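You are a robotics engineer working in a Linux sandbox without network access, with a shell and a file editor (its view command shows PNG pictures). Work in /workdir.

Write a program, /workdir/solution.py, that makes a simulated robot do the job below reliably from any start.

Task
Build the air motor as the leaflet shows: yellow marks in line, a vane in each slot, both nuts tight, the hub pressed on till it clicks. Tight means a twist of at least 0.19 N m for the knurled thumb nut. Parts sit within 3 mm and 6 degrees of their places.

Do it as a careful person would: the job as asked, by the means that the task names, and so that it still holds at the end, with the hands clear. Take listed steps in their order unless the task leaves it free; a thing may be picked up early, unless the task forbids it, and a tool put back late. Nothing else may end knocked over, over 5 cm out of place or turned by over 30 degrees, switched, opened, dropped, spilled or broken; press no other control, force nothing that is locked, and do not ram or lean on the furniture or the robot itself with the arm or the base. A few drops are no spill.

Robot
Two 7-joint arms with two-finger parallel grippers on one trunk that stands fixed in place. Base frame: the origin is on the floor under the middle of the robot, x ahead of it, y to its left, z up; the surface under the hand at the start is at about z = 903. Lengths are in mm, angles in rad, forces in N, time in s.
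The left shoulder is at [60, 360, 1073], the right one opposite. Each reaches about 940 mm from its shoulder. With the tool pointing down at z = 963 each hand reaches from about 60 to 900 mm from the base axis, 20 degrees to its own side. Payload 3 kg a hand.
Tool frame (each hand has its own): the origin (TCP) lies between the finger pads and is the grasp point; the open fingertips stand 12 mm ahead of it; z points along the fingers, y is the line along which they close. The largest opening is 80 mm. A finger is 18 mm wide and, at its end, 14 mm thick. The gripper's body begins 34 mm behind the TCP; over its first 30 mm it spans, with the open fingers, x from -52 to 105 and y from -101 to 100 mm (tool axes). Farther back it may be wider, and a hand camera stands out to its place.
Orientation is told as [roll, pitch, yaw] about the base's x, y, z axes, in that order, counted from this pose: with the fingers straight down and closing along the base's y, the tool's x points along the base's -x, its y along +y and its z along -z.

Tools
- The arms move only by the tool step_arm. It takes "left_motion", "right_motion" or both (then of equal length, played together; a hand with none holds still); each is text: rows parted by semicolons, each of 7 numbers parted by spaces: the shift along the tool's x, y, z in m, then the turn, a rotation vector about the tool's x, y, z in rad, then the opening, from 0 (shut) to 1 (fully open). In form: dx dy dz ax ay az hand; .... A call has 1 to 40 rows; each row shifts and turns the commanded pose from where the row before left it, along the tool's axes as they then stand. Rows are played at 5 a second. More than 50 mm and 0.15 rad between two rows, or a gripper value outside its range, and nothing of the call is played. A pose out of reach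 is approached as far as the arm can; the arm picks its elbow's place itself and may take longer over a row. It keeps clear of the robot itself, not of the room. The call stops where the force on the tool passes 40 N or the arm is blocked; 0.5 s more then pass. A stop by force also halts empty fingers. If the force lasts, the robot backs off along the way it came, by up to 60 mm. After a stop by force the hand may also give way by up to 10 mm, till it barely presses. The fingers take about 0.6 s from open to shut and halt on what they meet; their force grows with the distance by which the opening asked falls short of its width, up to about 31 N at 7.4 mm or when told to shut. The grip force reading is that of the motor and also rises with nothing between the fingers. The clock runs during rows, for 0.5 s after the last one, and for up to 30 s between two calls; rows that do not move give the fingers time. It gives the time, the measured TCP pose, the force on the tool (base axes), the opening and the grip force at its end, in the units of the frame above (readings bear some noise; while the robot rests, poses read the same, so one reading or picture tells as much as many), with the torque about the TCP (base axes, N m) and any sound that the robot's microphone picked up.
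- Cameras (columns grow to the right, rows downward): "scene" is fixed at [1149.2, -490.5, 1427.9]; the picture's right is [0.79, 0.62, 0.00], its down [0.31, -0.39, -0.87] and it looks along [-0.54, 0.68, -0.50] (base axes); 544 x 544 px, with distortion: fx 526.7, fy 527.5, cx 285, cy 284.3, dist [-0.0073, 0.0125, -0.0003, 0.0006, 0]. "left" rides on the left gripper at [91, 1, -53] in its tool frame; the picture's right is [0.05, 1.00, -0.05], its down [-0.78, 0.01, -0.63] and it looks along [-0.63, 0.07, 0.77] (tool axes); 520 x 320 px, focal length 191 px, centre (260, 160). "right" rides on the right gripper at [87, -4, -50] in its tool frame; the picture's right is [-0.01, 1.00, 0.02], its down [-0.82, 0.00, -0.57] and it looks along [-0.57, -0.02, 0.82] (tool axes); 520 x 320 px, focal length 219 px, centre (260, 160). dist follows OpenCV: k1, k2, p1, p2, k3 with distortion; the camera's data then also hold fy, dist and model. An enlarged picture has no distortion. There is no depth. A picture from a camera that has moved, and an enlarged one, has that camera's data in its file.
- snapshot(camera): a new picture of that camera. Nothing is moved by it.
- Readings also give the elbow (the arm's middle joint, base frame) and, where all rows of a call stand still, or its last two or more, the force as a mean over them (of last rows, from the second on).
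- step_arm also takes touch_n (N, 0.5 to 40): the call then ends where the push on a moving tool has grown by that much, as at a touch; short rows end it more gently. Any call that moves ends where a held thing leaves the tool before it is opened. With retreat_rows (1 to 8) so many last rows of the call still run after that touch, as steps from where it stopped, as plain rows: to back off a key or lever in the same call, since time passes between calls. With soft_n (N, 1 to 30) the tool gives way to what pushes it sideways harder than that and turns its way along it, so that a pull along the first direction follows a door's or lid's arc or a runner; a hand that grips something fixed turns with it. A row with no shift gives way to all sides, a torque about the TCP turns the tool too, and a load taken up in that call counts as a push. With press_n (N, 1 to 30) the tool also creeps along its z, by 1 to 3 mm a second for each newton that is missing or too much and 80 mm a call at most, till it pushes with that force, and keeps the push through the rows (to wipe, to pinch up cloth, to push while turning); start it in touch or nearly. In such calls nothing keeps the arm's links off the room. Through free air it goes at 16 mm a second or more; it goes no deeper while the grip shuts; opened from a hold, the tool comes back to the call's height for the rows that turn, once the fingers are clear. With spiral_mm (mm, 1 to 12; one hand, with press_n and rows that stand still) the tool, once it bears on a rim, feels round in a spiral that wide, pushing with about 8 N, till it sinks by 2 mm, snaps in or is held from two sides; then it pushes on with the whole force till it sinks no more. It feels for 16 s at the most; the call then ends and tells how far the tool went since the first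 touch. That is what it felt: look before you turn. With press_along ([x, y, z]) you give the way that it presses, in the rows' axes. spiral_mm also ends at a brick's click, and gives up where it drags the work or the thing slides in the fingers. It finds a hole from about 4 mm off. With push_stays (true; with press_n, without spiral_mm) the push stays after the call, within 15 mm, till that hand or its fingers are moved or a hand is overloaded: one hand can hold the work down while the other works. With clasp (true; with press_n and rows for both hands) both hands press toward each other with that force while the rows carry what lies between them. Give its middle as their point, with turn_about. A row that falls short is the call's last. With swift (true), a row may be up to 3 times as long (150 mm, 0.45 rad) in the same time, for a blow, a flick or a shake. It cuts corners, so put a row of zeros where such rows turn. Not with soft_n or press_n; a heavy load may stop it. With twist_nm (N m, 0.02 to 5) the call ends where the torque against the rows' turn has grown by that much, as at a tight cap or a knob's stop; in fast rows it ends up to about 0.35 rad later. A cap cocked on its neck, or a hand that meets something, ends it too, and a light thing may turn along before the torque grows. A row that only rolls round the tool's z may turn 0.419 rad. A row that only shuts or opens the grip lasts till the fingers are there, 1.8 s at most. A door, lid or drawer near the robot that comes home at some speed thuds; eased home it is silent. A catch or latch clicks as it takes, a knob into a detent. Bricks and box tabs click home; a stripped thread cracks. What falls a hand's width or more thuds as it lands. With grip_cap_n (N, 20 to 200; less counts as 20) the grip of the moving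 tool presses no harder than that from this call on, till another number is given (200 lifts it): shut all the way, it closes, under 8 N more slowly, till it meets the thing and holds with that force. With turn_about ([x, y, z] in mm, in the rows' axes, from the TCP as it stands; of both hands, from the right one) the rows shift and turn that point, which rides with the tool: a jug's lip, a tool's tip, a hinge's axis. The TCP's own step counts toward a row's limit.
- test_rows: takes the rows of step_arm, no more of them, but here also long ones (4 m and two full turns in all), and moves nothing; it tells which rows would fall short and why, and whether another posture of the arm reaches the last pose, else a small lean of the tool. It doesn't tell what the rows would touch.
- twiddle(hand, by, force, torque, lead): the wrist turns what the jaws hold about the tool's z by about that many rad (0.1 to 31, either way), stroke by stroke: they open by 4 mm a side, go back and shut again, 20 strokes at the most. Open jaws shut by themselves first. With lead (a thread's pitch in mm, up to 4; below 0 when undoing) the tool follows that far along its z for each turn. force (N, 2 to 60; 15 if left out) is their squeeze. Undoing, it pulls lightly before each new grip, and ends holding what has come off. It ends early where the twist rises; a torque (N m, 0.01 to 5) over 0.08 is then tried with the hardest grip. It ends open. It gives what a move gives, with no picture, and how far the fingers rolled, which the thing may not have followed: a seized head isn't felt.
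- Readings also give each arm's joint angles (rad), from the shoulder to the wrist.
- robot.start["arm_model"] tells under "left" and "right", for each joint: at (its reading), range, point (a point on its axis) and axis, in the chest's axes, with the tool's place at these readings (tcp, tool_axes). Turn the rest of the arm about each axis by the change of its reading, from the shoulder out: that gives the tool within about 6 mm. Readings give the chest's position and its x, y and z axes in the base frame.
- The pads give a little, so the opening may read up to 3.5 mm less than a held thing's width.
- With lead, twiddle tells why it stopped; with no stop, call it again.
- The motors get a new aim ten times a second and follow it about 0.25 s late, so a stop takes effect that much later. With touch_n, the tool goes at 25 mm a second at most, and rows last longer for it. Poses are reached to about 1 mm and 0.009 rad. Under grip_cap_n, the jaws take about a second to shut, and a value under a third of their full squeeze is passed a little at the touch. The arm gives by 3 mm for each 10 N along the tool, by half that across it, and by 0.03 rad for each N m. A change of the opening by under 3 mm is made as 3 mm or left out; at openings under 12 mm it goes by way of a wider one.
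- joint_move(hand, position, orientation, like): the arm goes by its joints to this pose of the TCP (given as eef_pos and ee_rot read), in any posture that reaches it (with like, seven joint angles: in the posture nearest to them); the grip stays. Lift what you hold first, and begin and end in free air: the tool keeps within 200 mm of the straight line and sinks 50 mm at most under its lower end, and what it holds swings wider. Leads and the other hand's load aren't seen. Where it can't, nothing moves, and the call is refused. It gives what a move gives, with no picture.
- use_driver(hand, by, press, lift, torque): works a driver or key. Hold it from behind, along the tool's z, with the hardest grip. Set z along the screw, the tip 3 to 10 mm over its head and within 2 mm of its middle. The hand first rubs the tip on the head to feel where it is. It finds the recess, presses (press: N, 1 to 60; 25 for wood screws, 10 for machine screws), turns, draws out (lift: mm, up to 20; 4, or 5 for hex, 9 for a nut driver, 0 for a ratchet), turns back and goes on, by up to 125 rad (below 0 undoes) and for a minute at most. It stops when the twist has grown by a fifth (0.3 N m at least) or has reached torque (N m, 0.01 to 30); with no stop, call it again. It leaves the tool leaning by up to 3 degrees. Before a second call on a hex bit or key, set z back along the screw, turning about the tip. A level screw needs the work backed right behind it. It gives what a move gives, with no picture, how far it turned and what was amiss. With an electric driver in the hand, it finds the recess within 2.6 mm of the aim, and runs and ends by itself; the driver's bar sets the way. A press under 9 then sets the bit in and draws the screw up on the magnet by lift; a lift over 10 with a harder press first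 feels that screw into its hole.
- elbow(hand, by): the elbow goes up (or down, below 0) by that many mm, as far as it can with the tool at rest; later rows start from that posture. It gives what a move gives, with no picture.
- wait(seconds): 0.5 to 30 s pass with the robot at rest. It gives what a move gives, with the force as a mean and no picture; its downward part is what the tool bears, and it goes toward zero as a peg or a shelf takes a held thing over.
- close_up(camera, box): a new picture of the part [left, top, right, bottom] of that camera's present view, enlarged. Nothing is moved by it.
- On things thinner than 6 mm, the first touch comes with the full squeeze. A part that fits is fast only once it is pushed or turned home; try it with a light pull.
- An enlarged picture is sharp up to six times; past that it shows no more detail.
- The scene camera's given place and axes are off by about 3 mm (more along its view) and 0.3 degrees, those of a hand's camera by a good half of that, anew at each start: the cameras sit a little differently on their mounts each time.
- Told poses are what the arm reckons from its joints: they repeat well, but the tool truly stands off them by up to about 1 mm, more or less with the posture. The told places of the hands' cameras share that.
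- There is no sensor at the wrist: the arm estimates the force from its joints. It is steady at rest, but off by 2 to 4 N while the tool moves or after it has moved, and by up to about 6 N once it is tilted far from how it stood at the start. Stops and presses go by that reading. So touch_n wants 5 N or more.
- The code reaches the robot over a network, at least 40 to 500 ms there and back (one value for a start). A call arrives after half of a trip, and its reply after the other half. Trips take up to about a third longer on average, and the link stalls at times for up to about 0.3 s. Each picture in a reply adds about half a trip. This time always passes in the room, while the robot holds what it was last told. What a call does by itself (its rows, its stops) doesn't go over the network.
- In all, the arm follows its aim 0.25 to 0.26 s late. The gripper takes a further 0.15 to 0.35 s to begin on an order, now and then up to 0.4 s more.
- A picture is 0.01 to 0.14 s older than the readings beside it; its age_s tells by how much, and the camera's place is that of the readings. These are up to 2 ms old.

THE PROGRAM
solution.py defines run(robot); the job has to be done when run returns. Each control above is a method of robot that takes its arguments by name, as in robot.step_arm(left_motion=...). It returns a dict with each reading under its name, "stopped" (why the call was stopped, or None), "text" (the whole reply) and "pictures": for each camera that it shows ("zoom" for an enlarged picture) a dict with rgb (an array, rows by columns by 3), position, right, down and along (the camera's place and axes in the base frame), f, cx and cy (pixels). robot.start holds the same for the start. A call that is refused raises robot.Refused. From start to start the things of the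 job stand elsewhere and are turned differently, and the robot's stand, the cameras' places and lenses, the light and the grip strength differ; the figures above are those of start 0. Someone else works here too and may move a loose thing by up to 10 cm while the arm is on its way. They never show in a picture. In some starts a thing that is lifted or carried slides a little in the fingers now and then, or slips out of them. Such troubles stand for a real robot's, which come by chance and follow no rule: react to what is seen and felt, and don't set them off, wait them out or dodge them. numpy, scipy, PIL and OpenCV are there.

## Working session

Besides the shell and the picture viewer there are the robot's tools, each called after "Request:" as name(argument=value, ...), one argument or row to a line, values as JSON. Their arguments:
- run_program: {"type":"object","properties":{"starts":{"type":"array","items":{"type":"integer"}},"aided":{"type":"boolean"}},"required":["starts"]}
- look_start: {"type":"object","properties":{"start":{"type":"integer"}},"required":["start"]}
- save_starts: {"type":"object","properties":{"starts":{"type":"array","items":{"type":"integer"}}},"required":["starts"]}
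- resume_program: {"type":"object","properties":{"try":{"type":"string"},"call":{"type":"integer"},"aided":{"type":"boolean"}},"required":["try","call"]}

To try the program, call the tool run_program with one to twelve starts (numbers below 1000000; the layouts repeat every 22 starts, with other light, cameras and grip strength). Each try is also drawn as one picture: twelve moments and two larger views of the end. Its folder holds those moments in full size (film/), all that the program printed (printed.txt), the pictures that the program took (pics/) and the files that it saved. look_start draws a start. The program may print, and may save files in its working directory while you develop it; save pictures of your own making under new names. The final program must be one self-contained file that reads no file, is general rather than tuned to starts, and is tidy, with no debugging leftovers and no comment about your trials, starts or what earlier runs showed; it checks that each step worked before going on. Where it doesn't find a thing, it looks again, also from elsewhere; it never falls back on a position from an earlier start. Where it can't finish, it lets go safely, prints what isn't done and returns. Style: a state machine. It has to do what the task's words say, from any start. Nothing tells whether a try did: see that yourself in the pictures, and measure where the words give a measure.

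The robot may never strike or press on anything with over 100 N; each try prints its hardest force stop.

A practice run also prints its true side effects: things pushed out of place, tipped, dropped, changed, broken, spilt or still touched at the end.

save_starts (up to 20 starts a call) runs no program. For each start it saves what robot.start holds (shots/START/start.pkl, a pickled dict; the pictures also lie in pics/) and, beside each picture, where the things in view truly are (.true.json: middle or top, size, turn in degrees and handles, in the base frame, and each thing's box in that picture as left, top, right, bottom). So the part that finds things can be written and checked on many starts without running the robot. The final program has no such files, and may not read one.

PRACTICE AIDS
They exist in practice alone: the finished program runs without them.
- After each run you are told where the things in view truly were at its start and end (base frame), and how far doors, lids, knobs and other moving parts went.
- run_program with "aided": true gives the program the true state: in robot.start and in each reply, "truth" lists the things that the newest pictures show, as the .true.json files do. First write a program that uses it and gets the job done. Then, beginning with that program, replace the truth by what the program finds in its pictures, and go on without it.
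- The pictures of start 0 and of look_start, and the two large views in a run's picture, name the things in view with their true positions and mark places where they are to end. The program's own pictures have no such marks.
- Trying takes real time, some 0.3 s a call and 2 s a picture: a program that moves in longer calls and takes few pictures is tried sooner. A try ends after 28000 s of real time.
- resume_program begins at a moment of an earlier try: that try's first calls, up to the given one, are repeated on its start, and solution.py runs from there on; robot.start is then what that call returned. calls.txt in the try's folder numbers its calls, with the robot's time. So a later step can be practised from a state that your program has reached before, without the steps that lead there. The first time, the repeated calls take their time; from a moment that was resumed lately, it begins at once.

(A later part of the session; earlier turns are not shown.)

```bash
cd /workdir && cat src/f_plan.py
```

```text
# ---------------------------------------------------------------- planning


@dataclass
class Hold:
    """A way to take a part."""
    side: np.ndarray  # the turn that brings the closing line onto the part's y
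    width: float
    points: list  # where the pads may meet the part, the better places first
    depths: tuple  # how far down the pads that may be, the better ones first
    play: float  # by how much one pad may sit higher on the part, and the other lower
    cost: float = 0.0
    widest_lean: float = np.pi
    skews: tuple = (0, 15, 30, 45)  # by how many degrees the hand may be turned off the hold as it closes


AS_IT_IS, CROSSWISE, BACKWARD = turn(), turn(z=np.pi / 2), turn(z=np.pi)
ENDWISE = turn(x=np.pi / 2), turn(x=-np.pi / 2)
HOLDS = {
    "bearing": [Hold(AS_IT_IS, 27.8, [(0, 0, 5.9)], (9.2, 10.0), 2.0),
                Hold(AS_IT_IS, 27.8, [(2.5, 0, 6.5), (-2.5, 0, 6.5)], (10.0,), 1.0, 0.4)],
    "rotor": [Hold(AS_IT_IS, 12.0, [(0, 0, 63), (0, 0, 69)], (3.0,), 2.0),
              Hold(AS_IT_IS, 39.8, [(0, 0, z) for z in (29, 38, 21, 14)], (4.0, 7.0, 10.0), 4.5, 2.0)],
    "cylinder": [hold for half in (AS_IT_IS, BACKWARD) for hold in (
        Hold(half, 56.0, [(0, 0, 35.7)], (5.0, 8.0), 2.0),
        Hold(half, 56.0, [(0, 0, 31)], (4.0,), 6.0, 0.5),
        Hold(half, 56.0, [(0, 0, 20)], (8.0,), 8.0, 2.0),
        Hold(half @ ENDWISE[0], 39.7, [(0, 10, 20), (0, -10, 20)], (8.0,), 6.0, 2.0),
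        Hold(half @ CROSSWISE, 32.0, [(36.2, 2.3, 32), (-36.2, 2.3, 32)], (2.0,), 4.5, 2.5, np.radians(31), (0,)),
        Hold(half @ CROSSWISE, 33.0, [(35.6, 2.3, 39.7), (-35.6, 2.3, 39.7)], (1.0,), 4.5, 3.0, np.radians(55), (0,)))],
    "vane": [Hold(AS_IT_IS, 3.9, [(3.5, 0, 35), (-3.5, 0, 35)], (7.0, 9.0), 1.0, skews=(0, 15)),
             Hold(CROSSWISE, 12.3, [(0, y, 32) for y in (0, 4, -4)], (7.0, 10.5), 2.0, 2.0, skews=(0,)),
             Hold(AS_IT_IS, 3.9, [(0, 0, 19.3)], (8.0,), 1.0, 3.0),
             Hold(CROSSWISE, 12.3, [(0, y, 19.3) for y in (0, 2, -2)], (10.5,), 2.0, 3.0),
             Hold(ENDWISE[0], 38.6, [(0, y, 19.3) for y in (0, 2, -2)], (8.0, 10.5), 2.0, 3.0, skews=(0, 15, 30))],
    "plate": [Hold(AS_IT_IS, 56.0, [(x, 0, 7.5) for x in (0, 12, -12)], (6.0, 8.5), 4.0)],
    "nut": [Hold(AS_IT_IS, 23.2, [(0, 0, 10.5)], (4.0, 6.5, 8.5), 3.5),
            Hold(AS_IT_IS, 23.2, [(0, 0, 14.5), (4, 0, 11), (-4, 0, 11), (0, 0, 6.5)], (6.5, 9.5), 3.5, 1.0),
            *(Hold(CROSSWISE @ side, 15.7, [(0, 0, 7.8)], (7.0, 10.5), 2.0, 2.0, 0) for side in ENDWISE)],
    "hub": [Hold(AS_IT_IS, 21.9, [(0, 0, z) for z in (15, 20, 8)], (4.0, 6.5, 8.5, 10.0), 4.5),
            *(Hold(CROSSWISE @ side, 29.75, [(0, y, 14.9) for y in (0, 4, -4)], (4.0, 7.0, 10.0), 6.0, 2.0, 0) for side in ENDWISE)],
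}
ROUND = ("bearing", "rotor", "nut", "hub")
LEANS = np.radians(np.arange(-180, 180, 7.5))
ROLLS = np.radians([0, 4, -4, 8, -8, 12, -12, 16, -16, 22, -22])
STEEPEST_LEAN, STEEPEST_ROLL = np.radians(76), np.radians(25)
HOVER, ALOFT = 35.0, 1290.0


@dataclass
class Grip:
    """The tool's pose in the part's frame."""
    pose: np.ndarray
    width: float
    depth: float
    steepest_roll: float
    skew: float
    opening: int
    cost: float

    @property
    def release(self):
        return max(round(self.width) + 7, 13)


@dataclass
class Goals:
    """Poses in which a part may be let go, their costs, and the height from which it is lowered to them."""
    poses: np.ndarray
    costs: np.ndarray
    rise: float
    on_motor: bool = False
    steepest: float = STEEPEST_LEAN


@dataclass
class Reach:
    """One way for an arm to take up a pose."""
    cost: float
    index: int = 0
    pose: np.ndarray = None
    joints: np.ndarray = None


@dataclass
class Plan:
    cost: float
    arm: Arm
    grip: Grip
    pick: Reach
    likeness: np.ndarray  # the turn of the part about its own axis for which grip and goals are given
    goals: Goals
    offers: int = 0


@lru_cache(maxsize=None)
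def grips_of(kind, shape, size):
    grips = []
    for hold in HOLDS[kind]:
        width, leans = hold.width * size, LEANS[np.abs(LEANS) <= hold.widest_lean]
        for (i, point), (k, depth), lean in itertools.product(enumerate(hold.points), enumerate(hold.depths), leans):
            pose = shift(*np.array(point) * size) @ hold.side @ turn(y=lean) @ DOWN @ shift(z=-depth)
            skin = carry(inverse(pose), shape.skin)
            behind = skin[skin[:, 2] < -30]
            if not len(behind) or all(block.distance(behind).min() > 3 for block in PALM.blocks):
                for skew in np.radians(hold.skews):
                    span = min(1.1 * (width + 22 * np.sin(skew)) / np.cos(skew), 2 * shape.reach)
                    if span < WIDEST - 7:
                        grips.append(Grip(pose, width, depth, 2 * hold.play / hold.width, skew, min(round(span) + 11, WIDEST),
                                          hold.cost + 0.15 * ((i + 1) // 2) + 0.2 * k + 12 * skew))
    return grips


def likenesses(kind, pose):
    """The poses that a hand cannot tell from this one."""
    if kind in ROUND and np.sin(tilt_of(pose)) > 0.1:
        pose = pose @ turn(z=yaw_of(pose[2, :3]))
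    return pose @ spins(36 if kind in ROUND else 1 if kind == "cylinder" else 2)


def slant_cost(poses, steepest=STEEPEST_LEAN):
    lean = np.pi - tilt_of(poses)
    fair = (lean < steepest) & (np.abs(poses[..., 2, 1]) < np.sin(STEEPEST_ROLL))
    return np.where(fair, 0.5 * lean + 2 * lean ** 2, np.inf)


class Site:
    """Rates poses of the tool near one place by their clearance and by how easily an arm reaches them."""

    # What it costs when a part of the hand has less than this room to the side and below; whether clutter counts.
    CLEARANCES = [("wrist", 10, 2, np.inf, True), ("palm", 2, 0.5, np.inf, True), ("fingers", 0.9, -1.5, np.inf, False),
                  ("fingers", 4, -25, np.inf, True), ("fingers", 0.9, -SMUDGE, 5.0, True), ("fingers", 2.5, -SMUDGE, 1.5, True),
                  ("wrist", 16, 8, 4.0, True), ("palm", 4, 2, 4.0, True), ("fingers", 0.9, 0, 4.0, False),
                  ("fingers", 2, 0, 0.6, False), ("fingers", 4.5, 0, 0.3, False),
                  ("palm", 8, 5, 0.4, True), ("palm", 16, 10, 0.15, True), ("wrist", 35, 20, 0.3, True)]
    SPANS = {"fingers": 130, "palm": 260, "wrist": 400}
    FOREARM = np.array(list(itertools.product((-45, 0, 45), (0,), np.linspace(0, 0.6, 5))))

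    def __init__(self, bench, centre, without=None):
        self.tests = [(part, Relief(bench, centre, self.SPANS[part], side, without, cluttered), below, cost)
                      for part, side, below, cost, cluttered in self.CLEARANCES]
        self.for_forearm = Relief(bench, centre, 600, 45.0, without)

    def crowding(self, poses, opening, steepest=STEEPEST_LEAN):
        costs = slant_cost(poses, steepest)
        shapes = {"fingers": fingers(opening), "palm": PALM, "wrist": WRIST}
        for part, relief, below, cost in self.tests:
            free = np.isfinite(costs)
            costs[free] += np.where(relief.headroom(poses[free], shapes[part].skin) < below, cost, 0)
        return costs

    def rate(self, arm, poses, costs, rise):
        """The costs with the arm's effort added, to reach each pose and rise mm higher; and its postures up there."""
        wrists = poses[:, :3, 3] - 210 * poses[:, :3, 2]
        costs = np.where(np.linalg.norm(wrists - arm.chain.shoulder, axis=1) < 815, costs, np.inf)
        chosen = np.argsort(costs)[:min(np.isfinite(costs).sum(), 150)]
        efforts, postures = np.full(len(poses), np.inf), np.zeros((len(poses), 7))
        if len(chosen):
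            joints, reached = arm.chain.postures(np.vstack([raised(poses[chosen], rise), poses[chosen]]))
            headroom = self.for_forearm.headroom(arm.chain.forearms(joints), self.FOREARM)
            reached &= headroom > 48
            effort = arm.chain.strain(joints) + 0.02 * np.abs(joints - arm.joints).sum(1) + 0.4 * np.maximum(65 - headroom, 0)
            efforts[chosen], postures[chosen] = np.where(reached, effort, np.inf).reshape(2, -1).max(0), joints[:len(chosen)]
        return costs + efforts, postures

    def best_reach(self, arm, poses, costs, rise):
        costs, postures = self.rate(arm, poses, costs, rise)
        best = costs.argmin()
        return Reach(costs[best], best, poses[best], postures[best])


class Planner:
    """Finds an arm and a grip to take one thing somewhere."""

    def __init__(self, bench, arms, thing):
        self.bench, self.arms, self.thing = bench, arms, thing
        self.grips, self.site = grips_of(thing.kind, thing.shape, bench.size), Site(bench, thing.middle, thing)
        self.likenesses, self.picks = likenesses(thing.kind, thing.pose), {}
        self.approaches = [self.rolled(grip) for grip in self.grips]

    def rolled(self, grip):
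        """The tool's poses for a grip, also those in which it is rolled a little off it, and what that costs."""
        rolls, skews = ROLLS[np.abs(ROLLS) <= grip.steepest_roll], {grip.skew, -grip.skew}
        pads = self.likenesses[:, None, None] @ grip.pose @ shift(z=grip.depth)
        poses = np.array([[turn(z=skew)] for skew in skews]) @ pads @ [turn(x=roll) for roll in rolls]
        poses[..., 3] = pads[..., 3]
        return poses.reshape(-1, 4, 4) @ shift(z=-grip.depth), np.tile(5 * np.abs(rolls), len(pads) * len(skews))

    def pick(self, index):
        """Each arm's best reach to take the thing with one of the grips."""
        if index not in self.picks:
            poses, costs = self.approaches[index]
            costs = costs + self.site.crowding(poses, self.grips[index].opening)
            self.picks[index] = [self.site.best_reach(arm, poses, costs, HOVER) for arm in self.arms]
        return self.picks[index]

    def plan(self, goals):
        """The best plan that takes the thing to one of the goals, or None."""
        places = goals.poses @ np.array([grip.pose for grip in self.grips])[:, None]
        bounds = (slant_cost(places, goals.steepest) + goals.costs).min(1)
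        bounds += [grip.cost + (slant_cost(poses) + costs).min() for grip, (poses, costs) in zip(self.grips, self.approaches)]
        site, best, limit = Site(self.bench, goals.poses[0, :3, 3], self.thing), None, np.inf
        for index in np.argsort(bounds):
            if bounds[index] >= limit:
                break
            grip = self.grips[index]
            for arm, pick in zip(self.arms, self.pick(index)):
                if np.isinf(pick.cost):
                    continue
                costs = site.crowding(places[index], grip.release, goals.steepest) + goals.costs
                cost = grip.cost + pick.cost + site.best_reach(arm, places[index], costs, goals.rise).cost
                if cost < (best.cost if best else np.inf):
                    likeness = self.likenesses[pick.index * len(self.likenesses) // len(self.approaches[index][0])]
                    best = Plan(cost, arm, grip, pick, inverse(self.thing.pose) @ likeness, goals)
                    limit = min(cost, bounds[index] + 1)
        return best

    def plan_or_relay(self, goals, reluctance):
        """As plan; but where that is awkward or impossible, a plan that first sets the thing down in a better way."""
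        bench, arms, thing, direct = self.bench, self.arms, self.thing, self.plan(goals)
        if direct and direct.cost < reluctance + 2:
            return direct
        sequel = Planner(bench, arms, Thing(thing.kind, thing.shape, raised(goals.poses[0], 10))).plan(goals)
        for attitude in attitudes_of(thing.kind, tilt_of(thing.pose)):
            relays = [self.plan(places) for places in resting_places(bench, arms, thing, attitude, sequel)]
            if any(relays):
                relay = min(filter(None, relays), key=lambda plan: plan.cost)
                rest = sequel.cost - sequel.pick.cost if sequel else np.inf
                return direct if direct and direct.cost < relay.cost + reluctance + rest else relay
        return direct


def free_spots(bench, arms, thing):
    """Places on the board with room round them and in easy reach, the best first."""
    spots = carry(bench.at(*BOARD_CENTRE), lattice((*BOARD_HALF * bench.size, 0), 6))
    taken = np.vstack([bench.clutter, *(other.skin for other in bench.things if other is not thing)])
    room = np.minimum(cKDTree(taken[:, :2]).query(spots[:, :2])[0], -bench.beyond_board(spots))
    stretch = np.min([np.linalg.norm((spots - arm.chain.shoulder)[:, :2], axis=1) for arm in arms], axis=0)
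    merits = np.minimum(room, thing.shape.reach + 20) * np.clip((850 - stretch) / 250, 0, 1)
    return spots[peaks(spots, merits, 60, 3)]


def resting_places(bench, arms, thing, attitude, sequel=None):
    """The goals at which a thing can be set down on the board in a given attitude, and be taken again.

    A lying thing is taken again to right it, an upright one as the sequel plans.
    """
    axes = {"nut": [(0, 1)], "hub": [(0, 1)], "cylinder": [(0, 1), (1, 0)], "plate": [(0, 1)], "bearing": [(0, 1)]}
    tips = [np.zeros(2), *(np.radians(tip) * np.array(axis) for axis in axes.get(thing.kind, ()) for tip in (10, -10, 20, -20))]
    turns = [(spin @ attitude @ half @ turn(*tip), thing.shape.reach / 6 * length(tip))
             for spin in spins(24) for half in spins(1 + (thing.kind in ROUND and attitude[2, 2] < 0.9)) for tip in tips]
    retakes = np.array([turn(z=yaw_of(pose[:3, 2])) @ turn(y=tilt_of(attitude) / 2) @ DOWN for pose, _ in turns])
    for spot in free_spots(bench, arms, thing):
        poses = np.array([resting(thing.shape, pose, spot) for pose, _ in turns])
        costs = np.array([cost for _, cost in turns])
        costs[Relief(bench, spot, 130, 4.0, thing).headroom(poses, thing.shape.skin) < -1] = np.inf
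        if abs(attitude[2, 2]) < 0.8:
            site, tools = Site(bench, spot, thing), shift(*spot + 18 * UP) @ retakes
            costs = np.min([site.rate(arm, tools, costs + site.crowding(tools, 40), HOVER)[0] for arm in arms], axis=0)
        elif sequel:
            site, tools = Site(bench, spot, thing), poses[::len(tips)] @ sequel.grip.pose
            efforts = site.rate(sequel.arm, tools, site.crowding(tools, sequel.grip.opening), HOVER)[0].clip(0, 4)
            costs += efforts.min() if thing.kind in ROUND else efforts.repeat(len(tips))
        yield Goals(poses, costs, 20)


def plan_delivery(bench, arm, thing, held, opening, goals):
    """The best reach that brings a thing, held as it is, to one of the goals or a little above, and its rise."""
    site, ways = Site(bench, goals.poses[0, :3, 3], thing), []
    for extra in (0, 2, 5, 10):
        tools = raised(goals.poses, extra) @ inverse(held)
        costs = site.crowding(tools, opening, goals.steepest + 0.1) + goals.costs + 0.3 * extra
        ways.append((site.best_reach(arm, tools, costs, goals.rise - extra), goals.rise - extra))
    return min(ways, key=lambda way: way[0].cost)


def sweep(arm, goal, joints):
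    """The poses and postures that the arm passes as its joints go evenly to those of a goal."""
    count = int(max(np.abs(joints - arm.joints).max() / 0.12, length((goal - arm.pose)[:3, 3]) / 28)) + 2
    shares = np.linspace(0, 1, count)
    postures = arm.joints + shares[:, None] * (joints - arm.joints)
    path = arm.chain.forward(postures)[0]
    slips = np.array([np.r_[(true - told)[:3, 3], turn_between(told, true)]
                      for told, true in ((path[0], arm.aim), (path[-1], goal))])
    slips = np.c_[1 - shares, shares] @ slips
    return np.array([shift(*slip[:3]) @ turned(pose, slip[3:]) for pose, slip in zip(path, slips)]), postures


def travel(bench, arm, goal, joints, load=None):
    """Take the tool to a pose, along the sweep of the joints but over low things and round tall ones."""
    plain, postures = sweep(arm, goal, joints)
    bulk = np.vstack([fingers(round(arm.width)).skin[::3], fingers(round(arm.opening)).skin[::3], PALM.skin, WRIST.skin])
    if load:
        bulk = np.vstack([bulk, carry(inverse(arm.pose), load.skin)])
    parts, whole = (Relief(bench, bench.base.middle, 900, 20.0, load, cluttered) for cluttered in (False, True))
    lengthwise = bench.base.pose[:3, 0]
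    inward = np.clip((bench.base.middle - plain[:, :3, 3]) @ lengthwise / 150, -1, 1)[:, None] * lengthwise
    routes = []
    for sidesteps in itertools.product((0, 40, 80, 120), repeat=2):
        path = plain.copy()
        path[:, :3, 3] += np.linspace(*sidesteps, len(path))[:, None] * inward
        legs = [[placed(plain[k], point) for point in np.linspace(plain[k, :3, 3], path[k, :3, 3], 4)] for k in (0, -1)]
        room = whole.headroom(path, bulk)
        room[[0, -1]] = np.minimum(room[[0, -1]], [parts.headroom(np.array(leg), bulk).min() for leg in legs])
        heights = path[:, 2, 3] + np.maximum(14 - room, 0)
        heights = np.max([heights, np.r_[heights[1:], 0], np.r_[0, heights[:-1]]], axis=0)
        path[:, 2, 3] = np.minimum(np.maximum.accumulate(heights), np.maximum.accumulate(heights[::-1])[::-1])
        climbs = (path - plain)[:, 2, 3]
        routes.append((climbs.max() + climbs[0] + climbs[-1] + 0.7 * sum(sidesteps), path))
    path = min(routes, key=lambda route: route[0])[1]
    for _ in range(12):
        postures, reached = arm.chain.solve(path, postures, rounds=12)
        if reached.all():
            break
        path[~reached, :2, 3] += 6 * unit(arm.chain.shoulder[:2] - path[~reached, :2, 3])
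    corners = [raised(plain[k], (path[k] - plain[k])[2, 3]) for k in (0, -1)]
    out, back = ([corner] if gap(corner, path[k]) > 30 else [] for corner, k in zip(corners, (0, -1)))
    arm.go(*out, *path, *back, goal)


def plan_look(bench, arms, at_hand, thing, point, distance, earlier):
    """An arm and a reach that have a point of a thing in plain sight, from another side than the earlier views."""
    turns = np.vstack([spins(24) @ DOWN @ turn(y=pitch) for pitch in np.radians([0, 15, -15, 30, -30, 45, -45])])
    sights = np.array([stretch * np.array([aside, -0.25, 1]) for stretch in (1, 1.5, 2.2) for aside in (0, -0.5, 0.5)])
    site, ways = Site(bench, point), []
    for arm in arms:
        poses = np.vstack([shift(*point) @ turns @ shift(*-sight) for sight in carry(arm.mount, distance * sights)])
        eyes = (poses @ arm.mount)[:, :3, 3]
        rays = unit(eyes - point)
        costs = site.crowding(raised(poses, -30), WIDEST) + 2 * (sights[:, 2] - 1).repeat(len(turns))
        costs += 0.3 * (arm is not at_hand) + 3 * np.abs(rays[:, 2] - 0.86)
        for view in earlier:
            costs += 8 * np.maximum(rays @ unit(view.eye - point) - 0.72, 0)
        for (shape, pose), margin in itertools.product(bench.others(thing), (2, 7)):
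            costs += 0.4 * shape.hides(carry(inverse(pose), eyes), carry(inverse(pose), point + 1.5 * margin * UP), margin)
        ways.append((arm, site.best_reach(arm, poses, costs, 0)))
    return min(ways, key=lambda way: way[1].cost)
```

```bash
cd /workdir && cat src/g_find.py
```

```text
# ---------------------------------------------------------------- finding things

# Colours against the grey board: ranges of log(red / green), log(green / blue) and log(brightness).
PAINTS = {
    "cylinder": ((0.5, 4.0), (-0.9, 1.6), (-1.2, 2.0)),
    "plate": ((-0.15, 0.22), (-0.17, 0.25), (-0.3, 2.0)),
    "bearing": ((-0.2, 0.25), (-0.2, 0.5), (-3.0, 2.0)),
    "hub": ((0.38, 1.6), (0.08, 4.0), (-0.6, 2.0)),
    "vane": ((0.27, 0.9), (0.03, 1.3), (-1.0, 0.8)),
    "rotor": ((-0.2, 0.25), (-0.2, 0.4), (-3.0, 2.0)),
    "nut": ((-0.06, 0.45), (0.15, 1.5), (-1.2, 2.0)),
    "mark": ((-0.1, 0.55), (0.5, 4.0), (-0.5, 2.0)),
}
# How each part can lie, the likely ways and the others: turns about its x and y in degrees,
# and how far a peg or a rest may hold it above the floor.
RESTS = {
    "cylinder": ([(0, 0, 0)], [(0, 180, 0), (90, 0, 0), (-90, 0, 0), (0, 90, 0), (0, -90, 0)]),
    "plate": ([(0, 0, 5)], [(0, 0, 0), (0, 180, 2), (90, 0, 0)]),
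    "bearing": ([(0, 0, 7), (0, 0, 0)], [(0, 90, 0)]),
    "hub": ([(0, 90, 0), (0, 0, 0)], [(0, 180, 0)]),
    "vane": ([(0, 0, 0)], [(90, 0, 0), (0, 90, 0)]),
    "rotor": ([(0, 0, 0), (0, 90, 0)], [(0, 28, 0)]),
    "nut": ([(0, 0, 0), (0, 48, 0), (0, 90, 0)], [(0, 180, 0)]),
}


def board_colour(bench, views):
    """The colour that the grey board has in enlarged pictures."""
    points = carry(bench.at(*BOARD_CENTRE), lattice((*BOARD_HALF * bench.size, 0), 8))
    shown = [(view, view.project(points)) for view in views]
    return np.median(np.vstack([sample(view.rgb, pixels[None])[0, view.inside(pixels)] for view, pixels in shown]), axis=0)


def paint_map(bench, view, paint):
    """Where a view has one of the colours."""
    logs = np.log((view.rgb + 3) / (bench.grey + 3))
    tints = logs[..., 0] - logs[..., 1], logs[..., 1] - logs[..., 2], logs.max(2)
    shown = np.all([(low < tint) & (tint < high) for tint, (low, high) in zip(tints, PAINTS[paint])], axis=0)
    glare = (view.rgb.max(2) > 235) & (view.rgb.min(2) > 190) & (paint == "nut")
    return (shown | glare).astype(np.float32)


def busy_map(view, radius):
    """Where a view shows edges, or has no room between them for a disc of that many pixels."""
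    smooth = np.pad((view.tensor[1:-1, 1:-1, ::2].sum(2) < 2.5).astype(np.uint8), 1)
    cramped = (cv2.distanceTransform(smooth, cv2.DIST_L2, 5) < radius).astype(np.uint8)
    return cv2.distanceTransform(cramped, cv2.DIST_L2, 5) >= radius


def mean_over_views(views, images, points):
    """The mean, over the views that show each point, of an image that goes with each view."""
    total, count = np.zeros(len(points)), np.zeros(len(points))
    for view, image in zip(views, images):
        pixels = view.project(points)
        shown = view.inside(pixels)
        total[shown] += image[tuple(np.rint(pixels[shown]).astype(int).T[::-1])]
        count += shown
    return total / np.maximum(count, 1)


def painted(bench, views, paint, points):
    """The share of the points that show one of the colours."""
    return mean_over_views(views, [paint_map(bench, view, paint) for view in views], points).mean()


def resting(shape, attitude, point):
    """The pose with the shape's middle over a point and its lowest part at that point's height."""
    pose = placed(attitude, point - attitude[:3, :3] @ shape.middle)
    return raised(pose, point[2] - carry(pose, shape.skin)[:, 2].min())


def peaks(points, scores, apart, count):
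    """The indices of the best points that lie some way apart."""
    chosen, scores = [], scores.copy()
    while len(chosen) < count and len(scores) and scores.max() > 0:
        chosen.append(scores.argmax())
        scores[np.linalg.norm(points - points[chosen[-1]], axis=1) < apart] = 0
    return chosen


def twisted(shape, pose, twists):
    return [turned(pose, twist, carry(pose, shape.middle)) for twist in twists]


def hunt(shape, poses, views, moves, slack, others=()):
    """Among the shifts of the given poses, the one whose edges meet the pictures' best."""
    scores = np.array([scan(shape, pose, moves, views, slack, others) for pose in poses])
    which, move = np.unravel_index(scores.argmax(), scores.shape)
    return shift(*moves[move]) @ poses[which]


def attitudes_of(kind, steepest=np.inf):
    """The ways in which a part can lie, the upright one first, up to about a given tilt."""
    angles = sorted({rest[:2] for rests in RESTS[kind] for rest in rests}, key=lambda pair: (np.hypot(*pair), pair))
    return [turn(*pair) for pair in np.radians(angles) if length(pair) < steepest + 0.3]


def settled(bench, thing):
    """The pose into which a thing that was let go will have tipped."""
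    up = max((attitude[2, :3] for attitude in attitudes_of(thing.kind)), key=lambda axis: axis @ thing.pose[2, :3])
    pose = turned(thing.pose, np.cross(thing.pose[:3, :3] @ up, UP) * (up[2] > 0.9))
    return resting(thing.shape, pose, np.r_[carry(pose, thing.shape.middle)[:2], bench.floor(thing.middle)])


def stereo(one, other):
    """Points on whatever has texture, from two wide views taken a short way apart."""
    baseline = other.eye - one.eye
    across = unit(np.cross(one.pose[:3, 2], baseline))
    grid = lattice((300, 380), 1).reshape(601, 761, 2) / one.focal
    rays = grid @ [across, unit(baseline)] + np.cross(unit(baseline), across)
    pixels = [view.project(view.eye + 1000 * rays) for view in (one, other)]
    images = [sample(160 * np.sqrt(view.rgb / np.median(view.rgb)), where).clip(0, 255).astype(np.uint8)
              for view, where in zip((one, other), pixels)]
    matcher = cv2.StereoSGBM_create(0, 112, 7, 600, 4000, disp12MaxDiff=1, uniquenessRatio=15,
                                    speckleWindowSize=150, speckleRange=1)
    parallax = matcher.compute(*images) / 16
    textured = np.abs(cv2.Scharr(images[0], cv2.CV_32F, 1, 0, scale=1 / 32)).max(2) > 2
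    keep = (parallax > 5) & textured & one.inside(pixels[0], 6)
    points = one.eye + rays[keep] * (one.focal * length(baseline) / parallax[keep])[:, None]
    points = points[other.inside(other.project(points), 6) & one.unscreened(points) & other.unscreened(points)]
    cells, counts = np.unique(np.rint(points / 5), axis=0, return_counts=True)
    return 5 * cells[counts > 1]


def find_base(views):
    """The best fit of the motor's base: a light deck with a yellow mark on a dark foot."""
    shape = kit_shapes(1.0)["base"]
    middle = np.mean([view.eye for view in views], axis=0) * [1, 1, 0] + [250, 0, TABLE_HEIGHT + BOARD_THICKNESS]
    spots = middle + lattice((300, 600, 0), 4)
    lights = [np.log(view.rgb.mean(2) + 3) for view in views]
    yellows = [cv2.dilate(np.log((view.rgb[..., :2].min(2) + 20) / (view.rgb[..., 2] + 20)), np.ones((7, 7))) for view in views]
    deck = [(x, y, DECK) for x in (-28, 28) for y in (-14, 14)]
    foot = [(x, y, 16) for x in (-70, 70) for y in (-30, 30)] + [(x, -40, 16) for x in (-30, 30)]
    guesses = []
    for attitude in spins(60):
        near = spots[mean_over_views(views, yellows, spots + carry(attitude, (0, -38, 16))) > 0.25]
        light, dark = ([mean_over_views(views, lights, near + p) for p in carry(attitude, probes)] for probes in (deck, foot))
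        contrast = np.min(light, axis=0) - np.max(dark, axis=0)
        guesses += [(contrast[k], placed(attitude, near[k])) for k in peaks(near, contrast, 40, 2)]
    fits = []
    for _, guess in sorted(guesses, key=lambda entry: -entry[0])[:8]:
        guess = hunt(shape, twisted(shape, guess, lattice((0, 0, 0.16), 0.05)), views, lattice((12, 12, 16), 4), 3.0)
        fits.append(fit(shape, guess, views, (8, 8, 8, 0, 0, 0.1), widths=(4, 2.5, 1.5, 1), size_spread=0.05))
    return max(fits, key=lambda found: found.support, default=None)


def inner_points(shape, count):
    """Points spread a little way inside a shape's surface."""
    skin = shape.skin[np.linspace(0, len(shape.skin) - 1, count).astype(int)]
    return shape.middle + 0.8 * (skin - shape.middle)


def ribbing(view, pose, block):
    """From 0 to 1, how clearly the near side of a rod shows ribs along its axis."""
    points = np.vstack([carry(pose, ring(block.radius, z)) for z in np.linspace(block.low + 2.5, block.high - 2.5, 3)])
    outward = np.tile(ring(1, 0) @ pose[:3, :3].T, (3, 1))
    facing = np.maximum((outward * unit(view.eye - points)).sum(1), 0) ** 2
    pixels = view.project(points)
    run = unit(view.project(points + pose[:3, 2]) - pixels)
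    tensor = sample(cv2.blur(view.tensor, (5, 5)), pixels[None])[0]
    return np.average(view.edge_strength(tensor, run[:, 1], -run[:, 0])[1], weights=facing + 1e-9)


class Finder:
    """Looks for one kind of part in a set of views."""

    def __init__(self, bench, kind, views, centre, without=None):
        self.bench, self.kind, self.shape, self.views = bench, kind, bench.shapes[kind], views
        self.without = without
        self.others = [(thing.shape, thing.pose) for thing in bench.things if thing is not without and thing.merit > SURE]
        self.masks = {view: paint_map(bench, view, kind) * busy_map(view, 0.6 * self.shape.reach * view.pixels_per_mm(centre))
                      for view in views}

    def ranking(self, points):
        """For each point, the views' numbers in the order of how large and how whole they show a part there."""
        merits = []
        for view in self.views:
            pixels, scale = view.project(points), view.pixels_per_mm(points)
            merits.append(np.minimum(np.minimum(pixels, view.size - pixels).min(-1), scale * self.shape.reach))
        return np.argsort(merits, axis=0)[::-1].T

    def fill(self, views, points):
        """The share of each row of points at which the views show something of the right colour."""
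        share = mean_over_views(views, [self.masks[view] for view in views], points.reshape(-1, 3))
        return np.minimum(share.reshape(points.shape[:-1]).mean(-1) / (0.7 if self.kind in ("cylinder", "vane") else 0.9), 1)

    def room(self, points):
        """How far each point lies outside the things that are known."""
        return np.min([block.distance(carry(inverse(pose), points)) for shape, pose in self.others for block in shape.blocks], axis=0)

    def guesses(self, spots, attitude, count):
        """Rough poses, with their scores, in which the part would rest on one of the spots."""
        shape = self.shape
        middles = spots + carry(resting(shape, attitude, np.zeros(3)), shape.middle)
        window = (int(shape.reach * self.views[0].pixels_per_mm(spots.mean(0))) + 1,) * 2
        middles = middles[mean_over_views(self.views, [cv2.blur(self.masks[view], window) for view in self.views], middles) > 0.15]
        middles = middles[self.room(middles) > 1]
        upright = abs(attitude[2, 2]) > 0.99
        turns = spins(1 if upright and self.kind in ("bearing", "nut") else 48 if shape.reach > 35 else 24)
        turns = turns[:len(turns) // 2] if upright and self.kind in ("plate", "rotor", "vane") else turns
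        poses = turns @ attitude @ shift(*-shape.middle)
        scores = np.zeros((len(middles), len(poses)))
        patches = np.c_[self.ranking(middles)[:, :2], np.rint((middles - spots.mean(0))[:, :2] / 130)].astype(int)
        for patch in np.unique(patches, axis=0):
            inside = np.flatnonzero((patches == patch).all(1))
            centre, views = middles[inside].mean(0), [self.views[k] for k in patch[:2]]
            for k, pose in enumerate(poses):
                fill = self.fill(views, middles[inside, None] + carry(pose, inner_points(shape, 16)))
                filled = inside[fill > 0.65]
                if len(filled):
                    edges = scan(shape, shift(*centre) @ pose, middles[filled] - centre, views, 1.2 + shape.reach / 40,
                                 step=2.0 if shape.reach < 35 else 5.0)
                    scores[filled, k] = edges * fill[fill > 0.65]
        return [(scores[k].max(), shift(*middles[k]) @ poses[scores[k].argmax()])
                for k in peaks(middles, scores.max(1), 0.5 * shape.reach, count)]

    def rate(self, guess):
        """The thing that fits best near a pose. Its merit tells how well edges, colours and the floor bear it out."""
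        bench, kind, shape = self.bench, self.kind, self.shape
        views = [self.views[k] for k in self.ranking(carry(guess, shape.middle))[:3]]
        others = self.others + [(VANE_HOLDER, guess)] * int(kind == "vane" and tilt_of(guess) < 0.3)
        found = fit(shape, guess, views, (3, 3, 3, 0.15, 0.15, 0.2), others, widths=(2.0, 1.2, 0.6, 0.3))
        if kind in ("rotor", "hub"):
            twists = np.radians(np.arange(0, 120, 7.5))[:, None] * found.pose[:3, 2]
            guess = hunt(shape, twisted(shape, found.pose, twists), views, lattice((2, 2, 2), 1), 1.0)
            found = fit(shape, guess, views, (2, 2, 2, 0.1, 0.1, 0.1), others, widths=(1.5, 0.8, 0.4, 0.3))
        thing = Thing(kind, shape, found.pose)
        if kind in ("vane", "bearing") and found.pose[2, 2] < 0:
            thing.pose = found.pose @ shift(z=shape.height) @ turn(x=np.pi)
        sunk = np.percentile(bench.floor(thing.skin) - thing.skin[:, 2], 98)
        inner = carry(thing.pose, inner_points(shape, 100))
        thing.merit = found.support * self.fill(views, inner) * np.clip(1.2 - 0.1 * sunk, 0.3, 1) * np.mean(self.room(inner) > -1)
        tilt = tilt_of(thing.pose)
        if tilt > 2:
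            thing.merit *= 0.87
        elif kind == "cylinder":
            mark = carry(thing.pose, (lattice((2, 1, 0), 1) + (0, -25.8, 39.7)) * bench.size)
            thing.merit *= 0.75 + 0.25 * painted(bench, views, "mark", mark)
        elif kind == "vane" and tilt > 1:
            ends = carry(thing.pose, np.array([4, -4, shape.height - 4, shape.height + 4])[:, None] * UP)
            colours = np.log(sample(views[0].rgb, views[0].project(ends)[None])[0] + 10)
            thing.merit *= np.clip(5 * np.abs(colours[::2] - colours[1::2]).max(1).min(), 0.4, 1)
        elif kind == "nut":
            thing.merit *= 1 + np.sin(tilt) * (np.mean([ribbing(view, thing.pose, shape.blocks[0]) for view in views[:2]]) - 0.25)
        return thing

    def find(self, area, count, anyhow, poses=()):
        """Up to count things within an area or near the given poses, the best first.

        With anyhow, they may also lie in unlikely ways and on top of other things.
        """
        bench, shape, (likely, unlikely) = self.bench, self.shape, RESTS[self.kind]
        spots = area.spots(1.5 + shape.reach / 30) * [1, 1, 0]
        edge = bench.beyond_board(spots)
        tops = Relief(bench, area.centre[:3, 3], length(area.half) + 5, 4.0, self.without, cluttered=False).under(spots)
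        spots = np.vstack([spots[edge < 10] + bench.board_top * UP, spots[edge > -5] + bench.table_top * UP,
                           tops[(tops[:, 2] > bench.board_top + 5) & anyhow]])
        guesses = [guess for about_x, about_y, prop in likely + unlikely * anyhow
                   for guess in self.guesses(spots + prop * bench.size * UP, turn(*np.radians([about_x, about_y])), 2 * count)]
        guesses = [*poses, *(pose for _, pose in sorted(guesses, key=lambda entry: -entry[0])[:3 * count + 3])]
        if self.kind == "cylinder":
            guesses += [guess @ BACKWARD for guess in guesses]
        elif self.kind == "rotor":
            body = shape.blocks[0]
            guesses += [guess @ shift(z=body.low + body.high) @ DOWN for guess in guesses if tilt_of(guess) > 1]
        things = [self.rate(guess) for guess in guesses]
        return distinct(things)[:count]


def distinct(things):
    """Finds of one kind without their doubles, the best first."""
    chosen = []
    for thing in sorted(things, key=lambda entry: -entry.merit):
        if all(length(thing.middle - other.middle) > 0.6 * thing.shape.reach for other in chosen):
            chosen.append(thing)
    return chosen


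def take_stock(bench, area, tiles, sought):
    """Renew the finds within an area. The kind that is sought may lie in any way."""
    bench.leads = [thing for thing in bench.leads if not area.holds(thing.middle)]
    for kind, count in KIT.items():
        if len(bench.fitted(kind)) == count:
            continue
        spare = 2 if bench.shapes[kind].reach > 30 else 8
        finds = Finder(bench, kind, tiles, area.centre[:3, 3]).find(area, count + spare, kind == sought)
        for thing in finds:
            thing.merit *= 0.6 ** sum(dud.kind == kind and length(dud.middle - thing.middle) < 8 for dud in bench.duds)
        finds += [thing for thing in bench.leads if thing.kind == kind]
        bench.leads = [thing for thing in bench.leads if thing.kind != kind] + distinct(finds)


def tall_bodies(bench, cloud):
    """The points of large things beside the board. These are seen only in part, so they are made higher and deeper."""
    heights, edge = cloud[:, 2] - bench.floor(cloud), bench.beyond_board(cloud)
    cloud = apart_from(bench.things, cloud[(heights > 24) & (heights < 300) & (edge > -15) & (edge < 450)])
    if not len(cloud):
        return cloud
    cells = tuple(((cloud - cloud.min(0)) // 10).astype(int).T)
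    filled = np.zeros(np.max(cells, axis=1) + 1, bool)
    filled[cells] = True
    bodies = ndimage.label(filled, np.ones((3, 3, 3)))[0]
    cloud = cloud[np.bincount(bodies.ravel())[bodies[cells]] > 50]
    grown = [cloud + share * (cloud[:, 2:] - bench.table_top - 24) * (UP + bench.base.pose[:3, 1]) + aside
             for share in (0, 0.08, 0.16, 0.24) for aside in lattice((5, 5, 0), 5)[::2]]
    return 5 * np.unique(np.rint(np.vstack(grown) / 5), axis=0)


def map_clutter(bench, area, tiles, cloud):
    """Add the tall things round an area, and renew what shows on the board within it."""
    spots = area.spots(3)
    spots = spots[bench.beyond_board(spots) < -6]
    busy = [cv2.dilate((view.tensor[..., ::2].sum(2) > 12).astype(np.float32), np.ones((9, 9))) for view in tiles]
    smudges = spots[mean_over_views(tiles, busy, spots) > 0.7] + SMUDGE * UP
    bench.smudges = np.vstack([bench.smudges[~area.holds(bench.smudges)], smudges])
    bench.tall = np.unique(np.vstack([bench.tall, tall_bodies(bench, cloud)]), axis=0)
```

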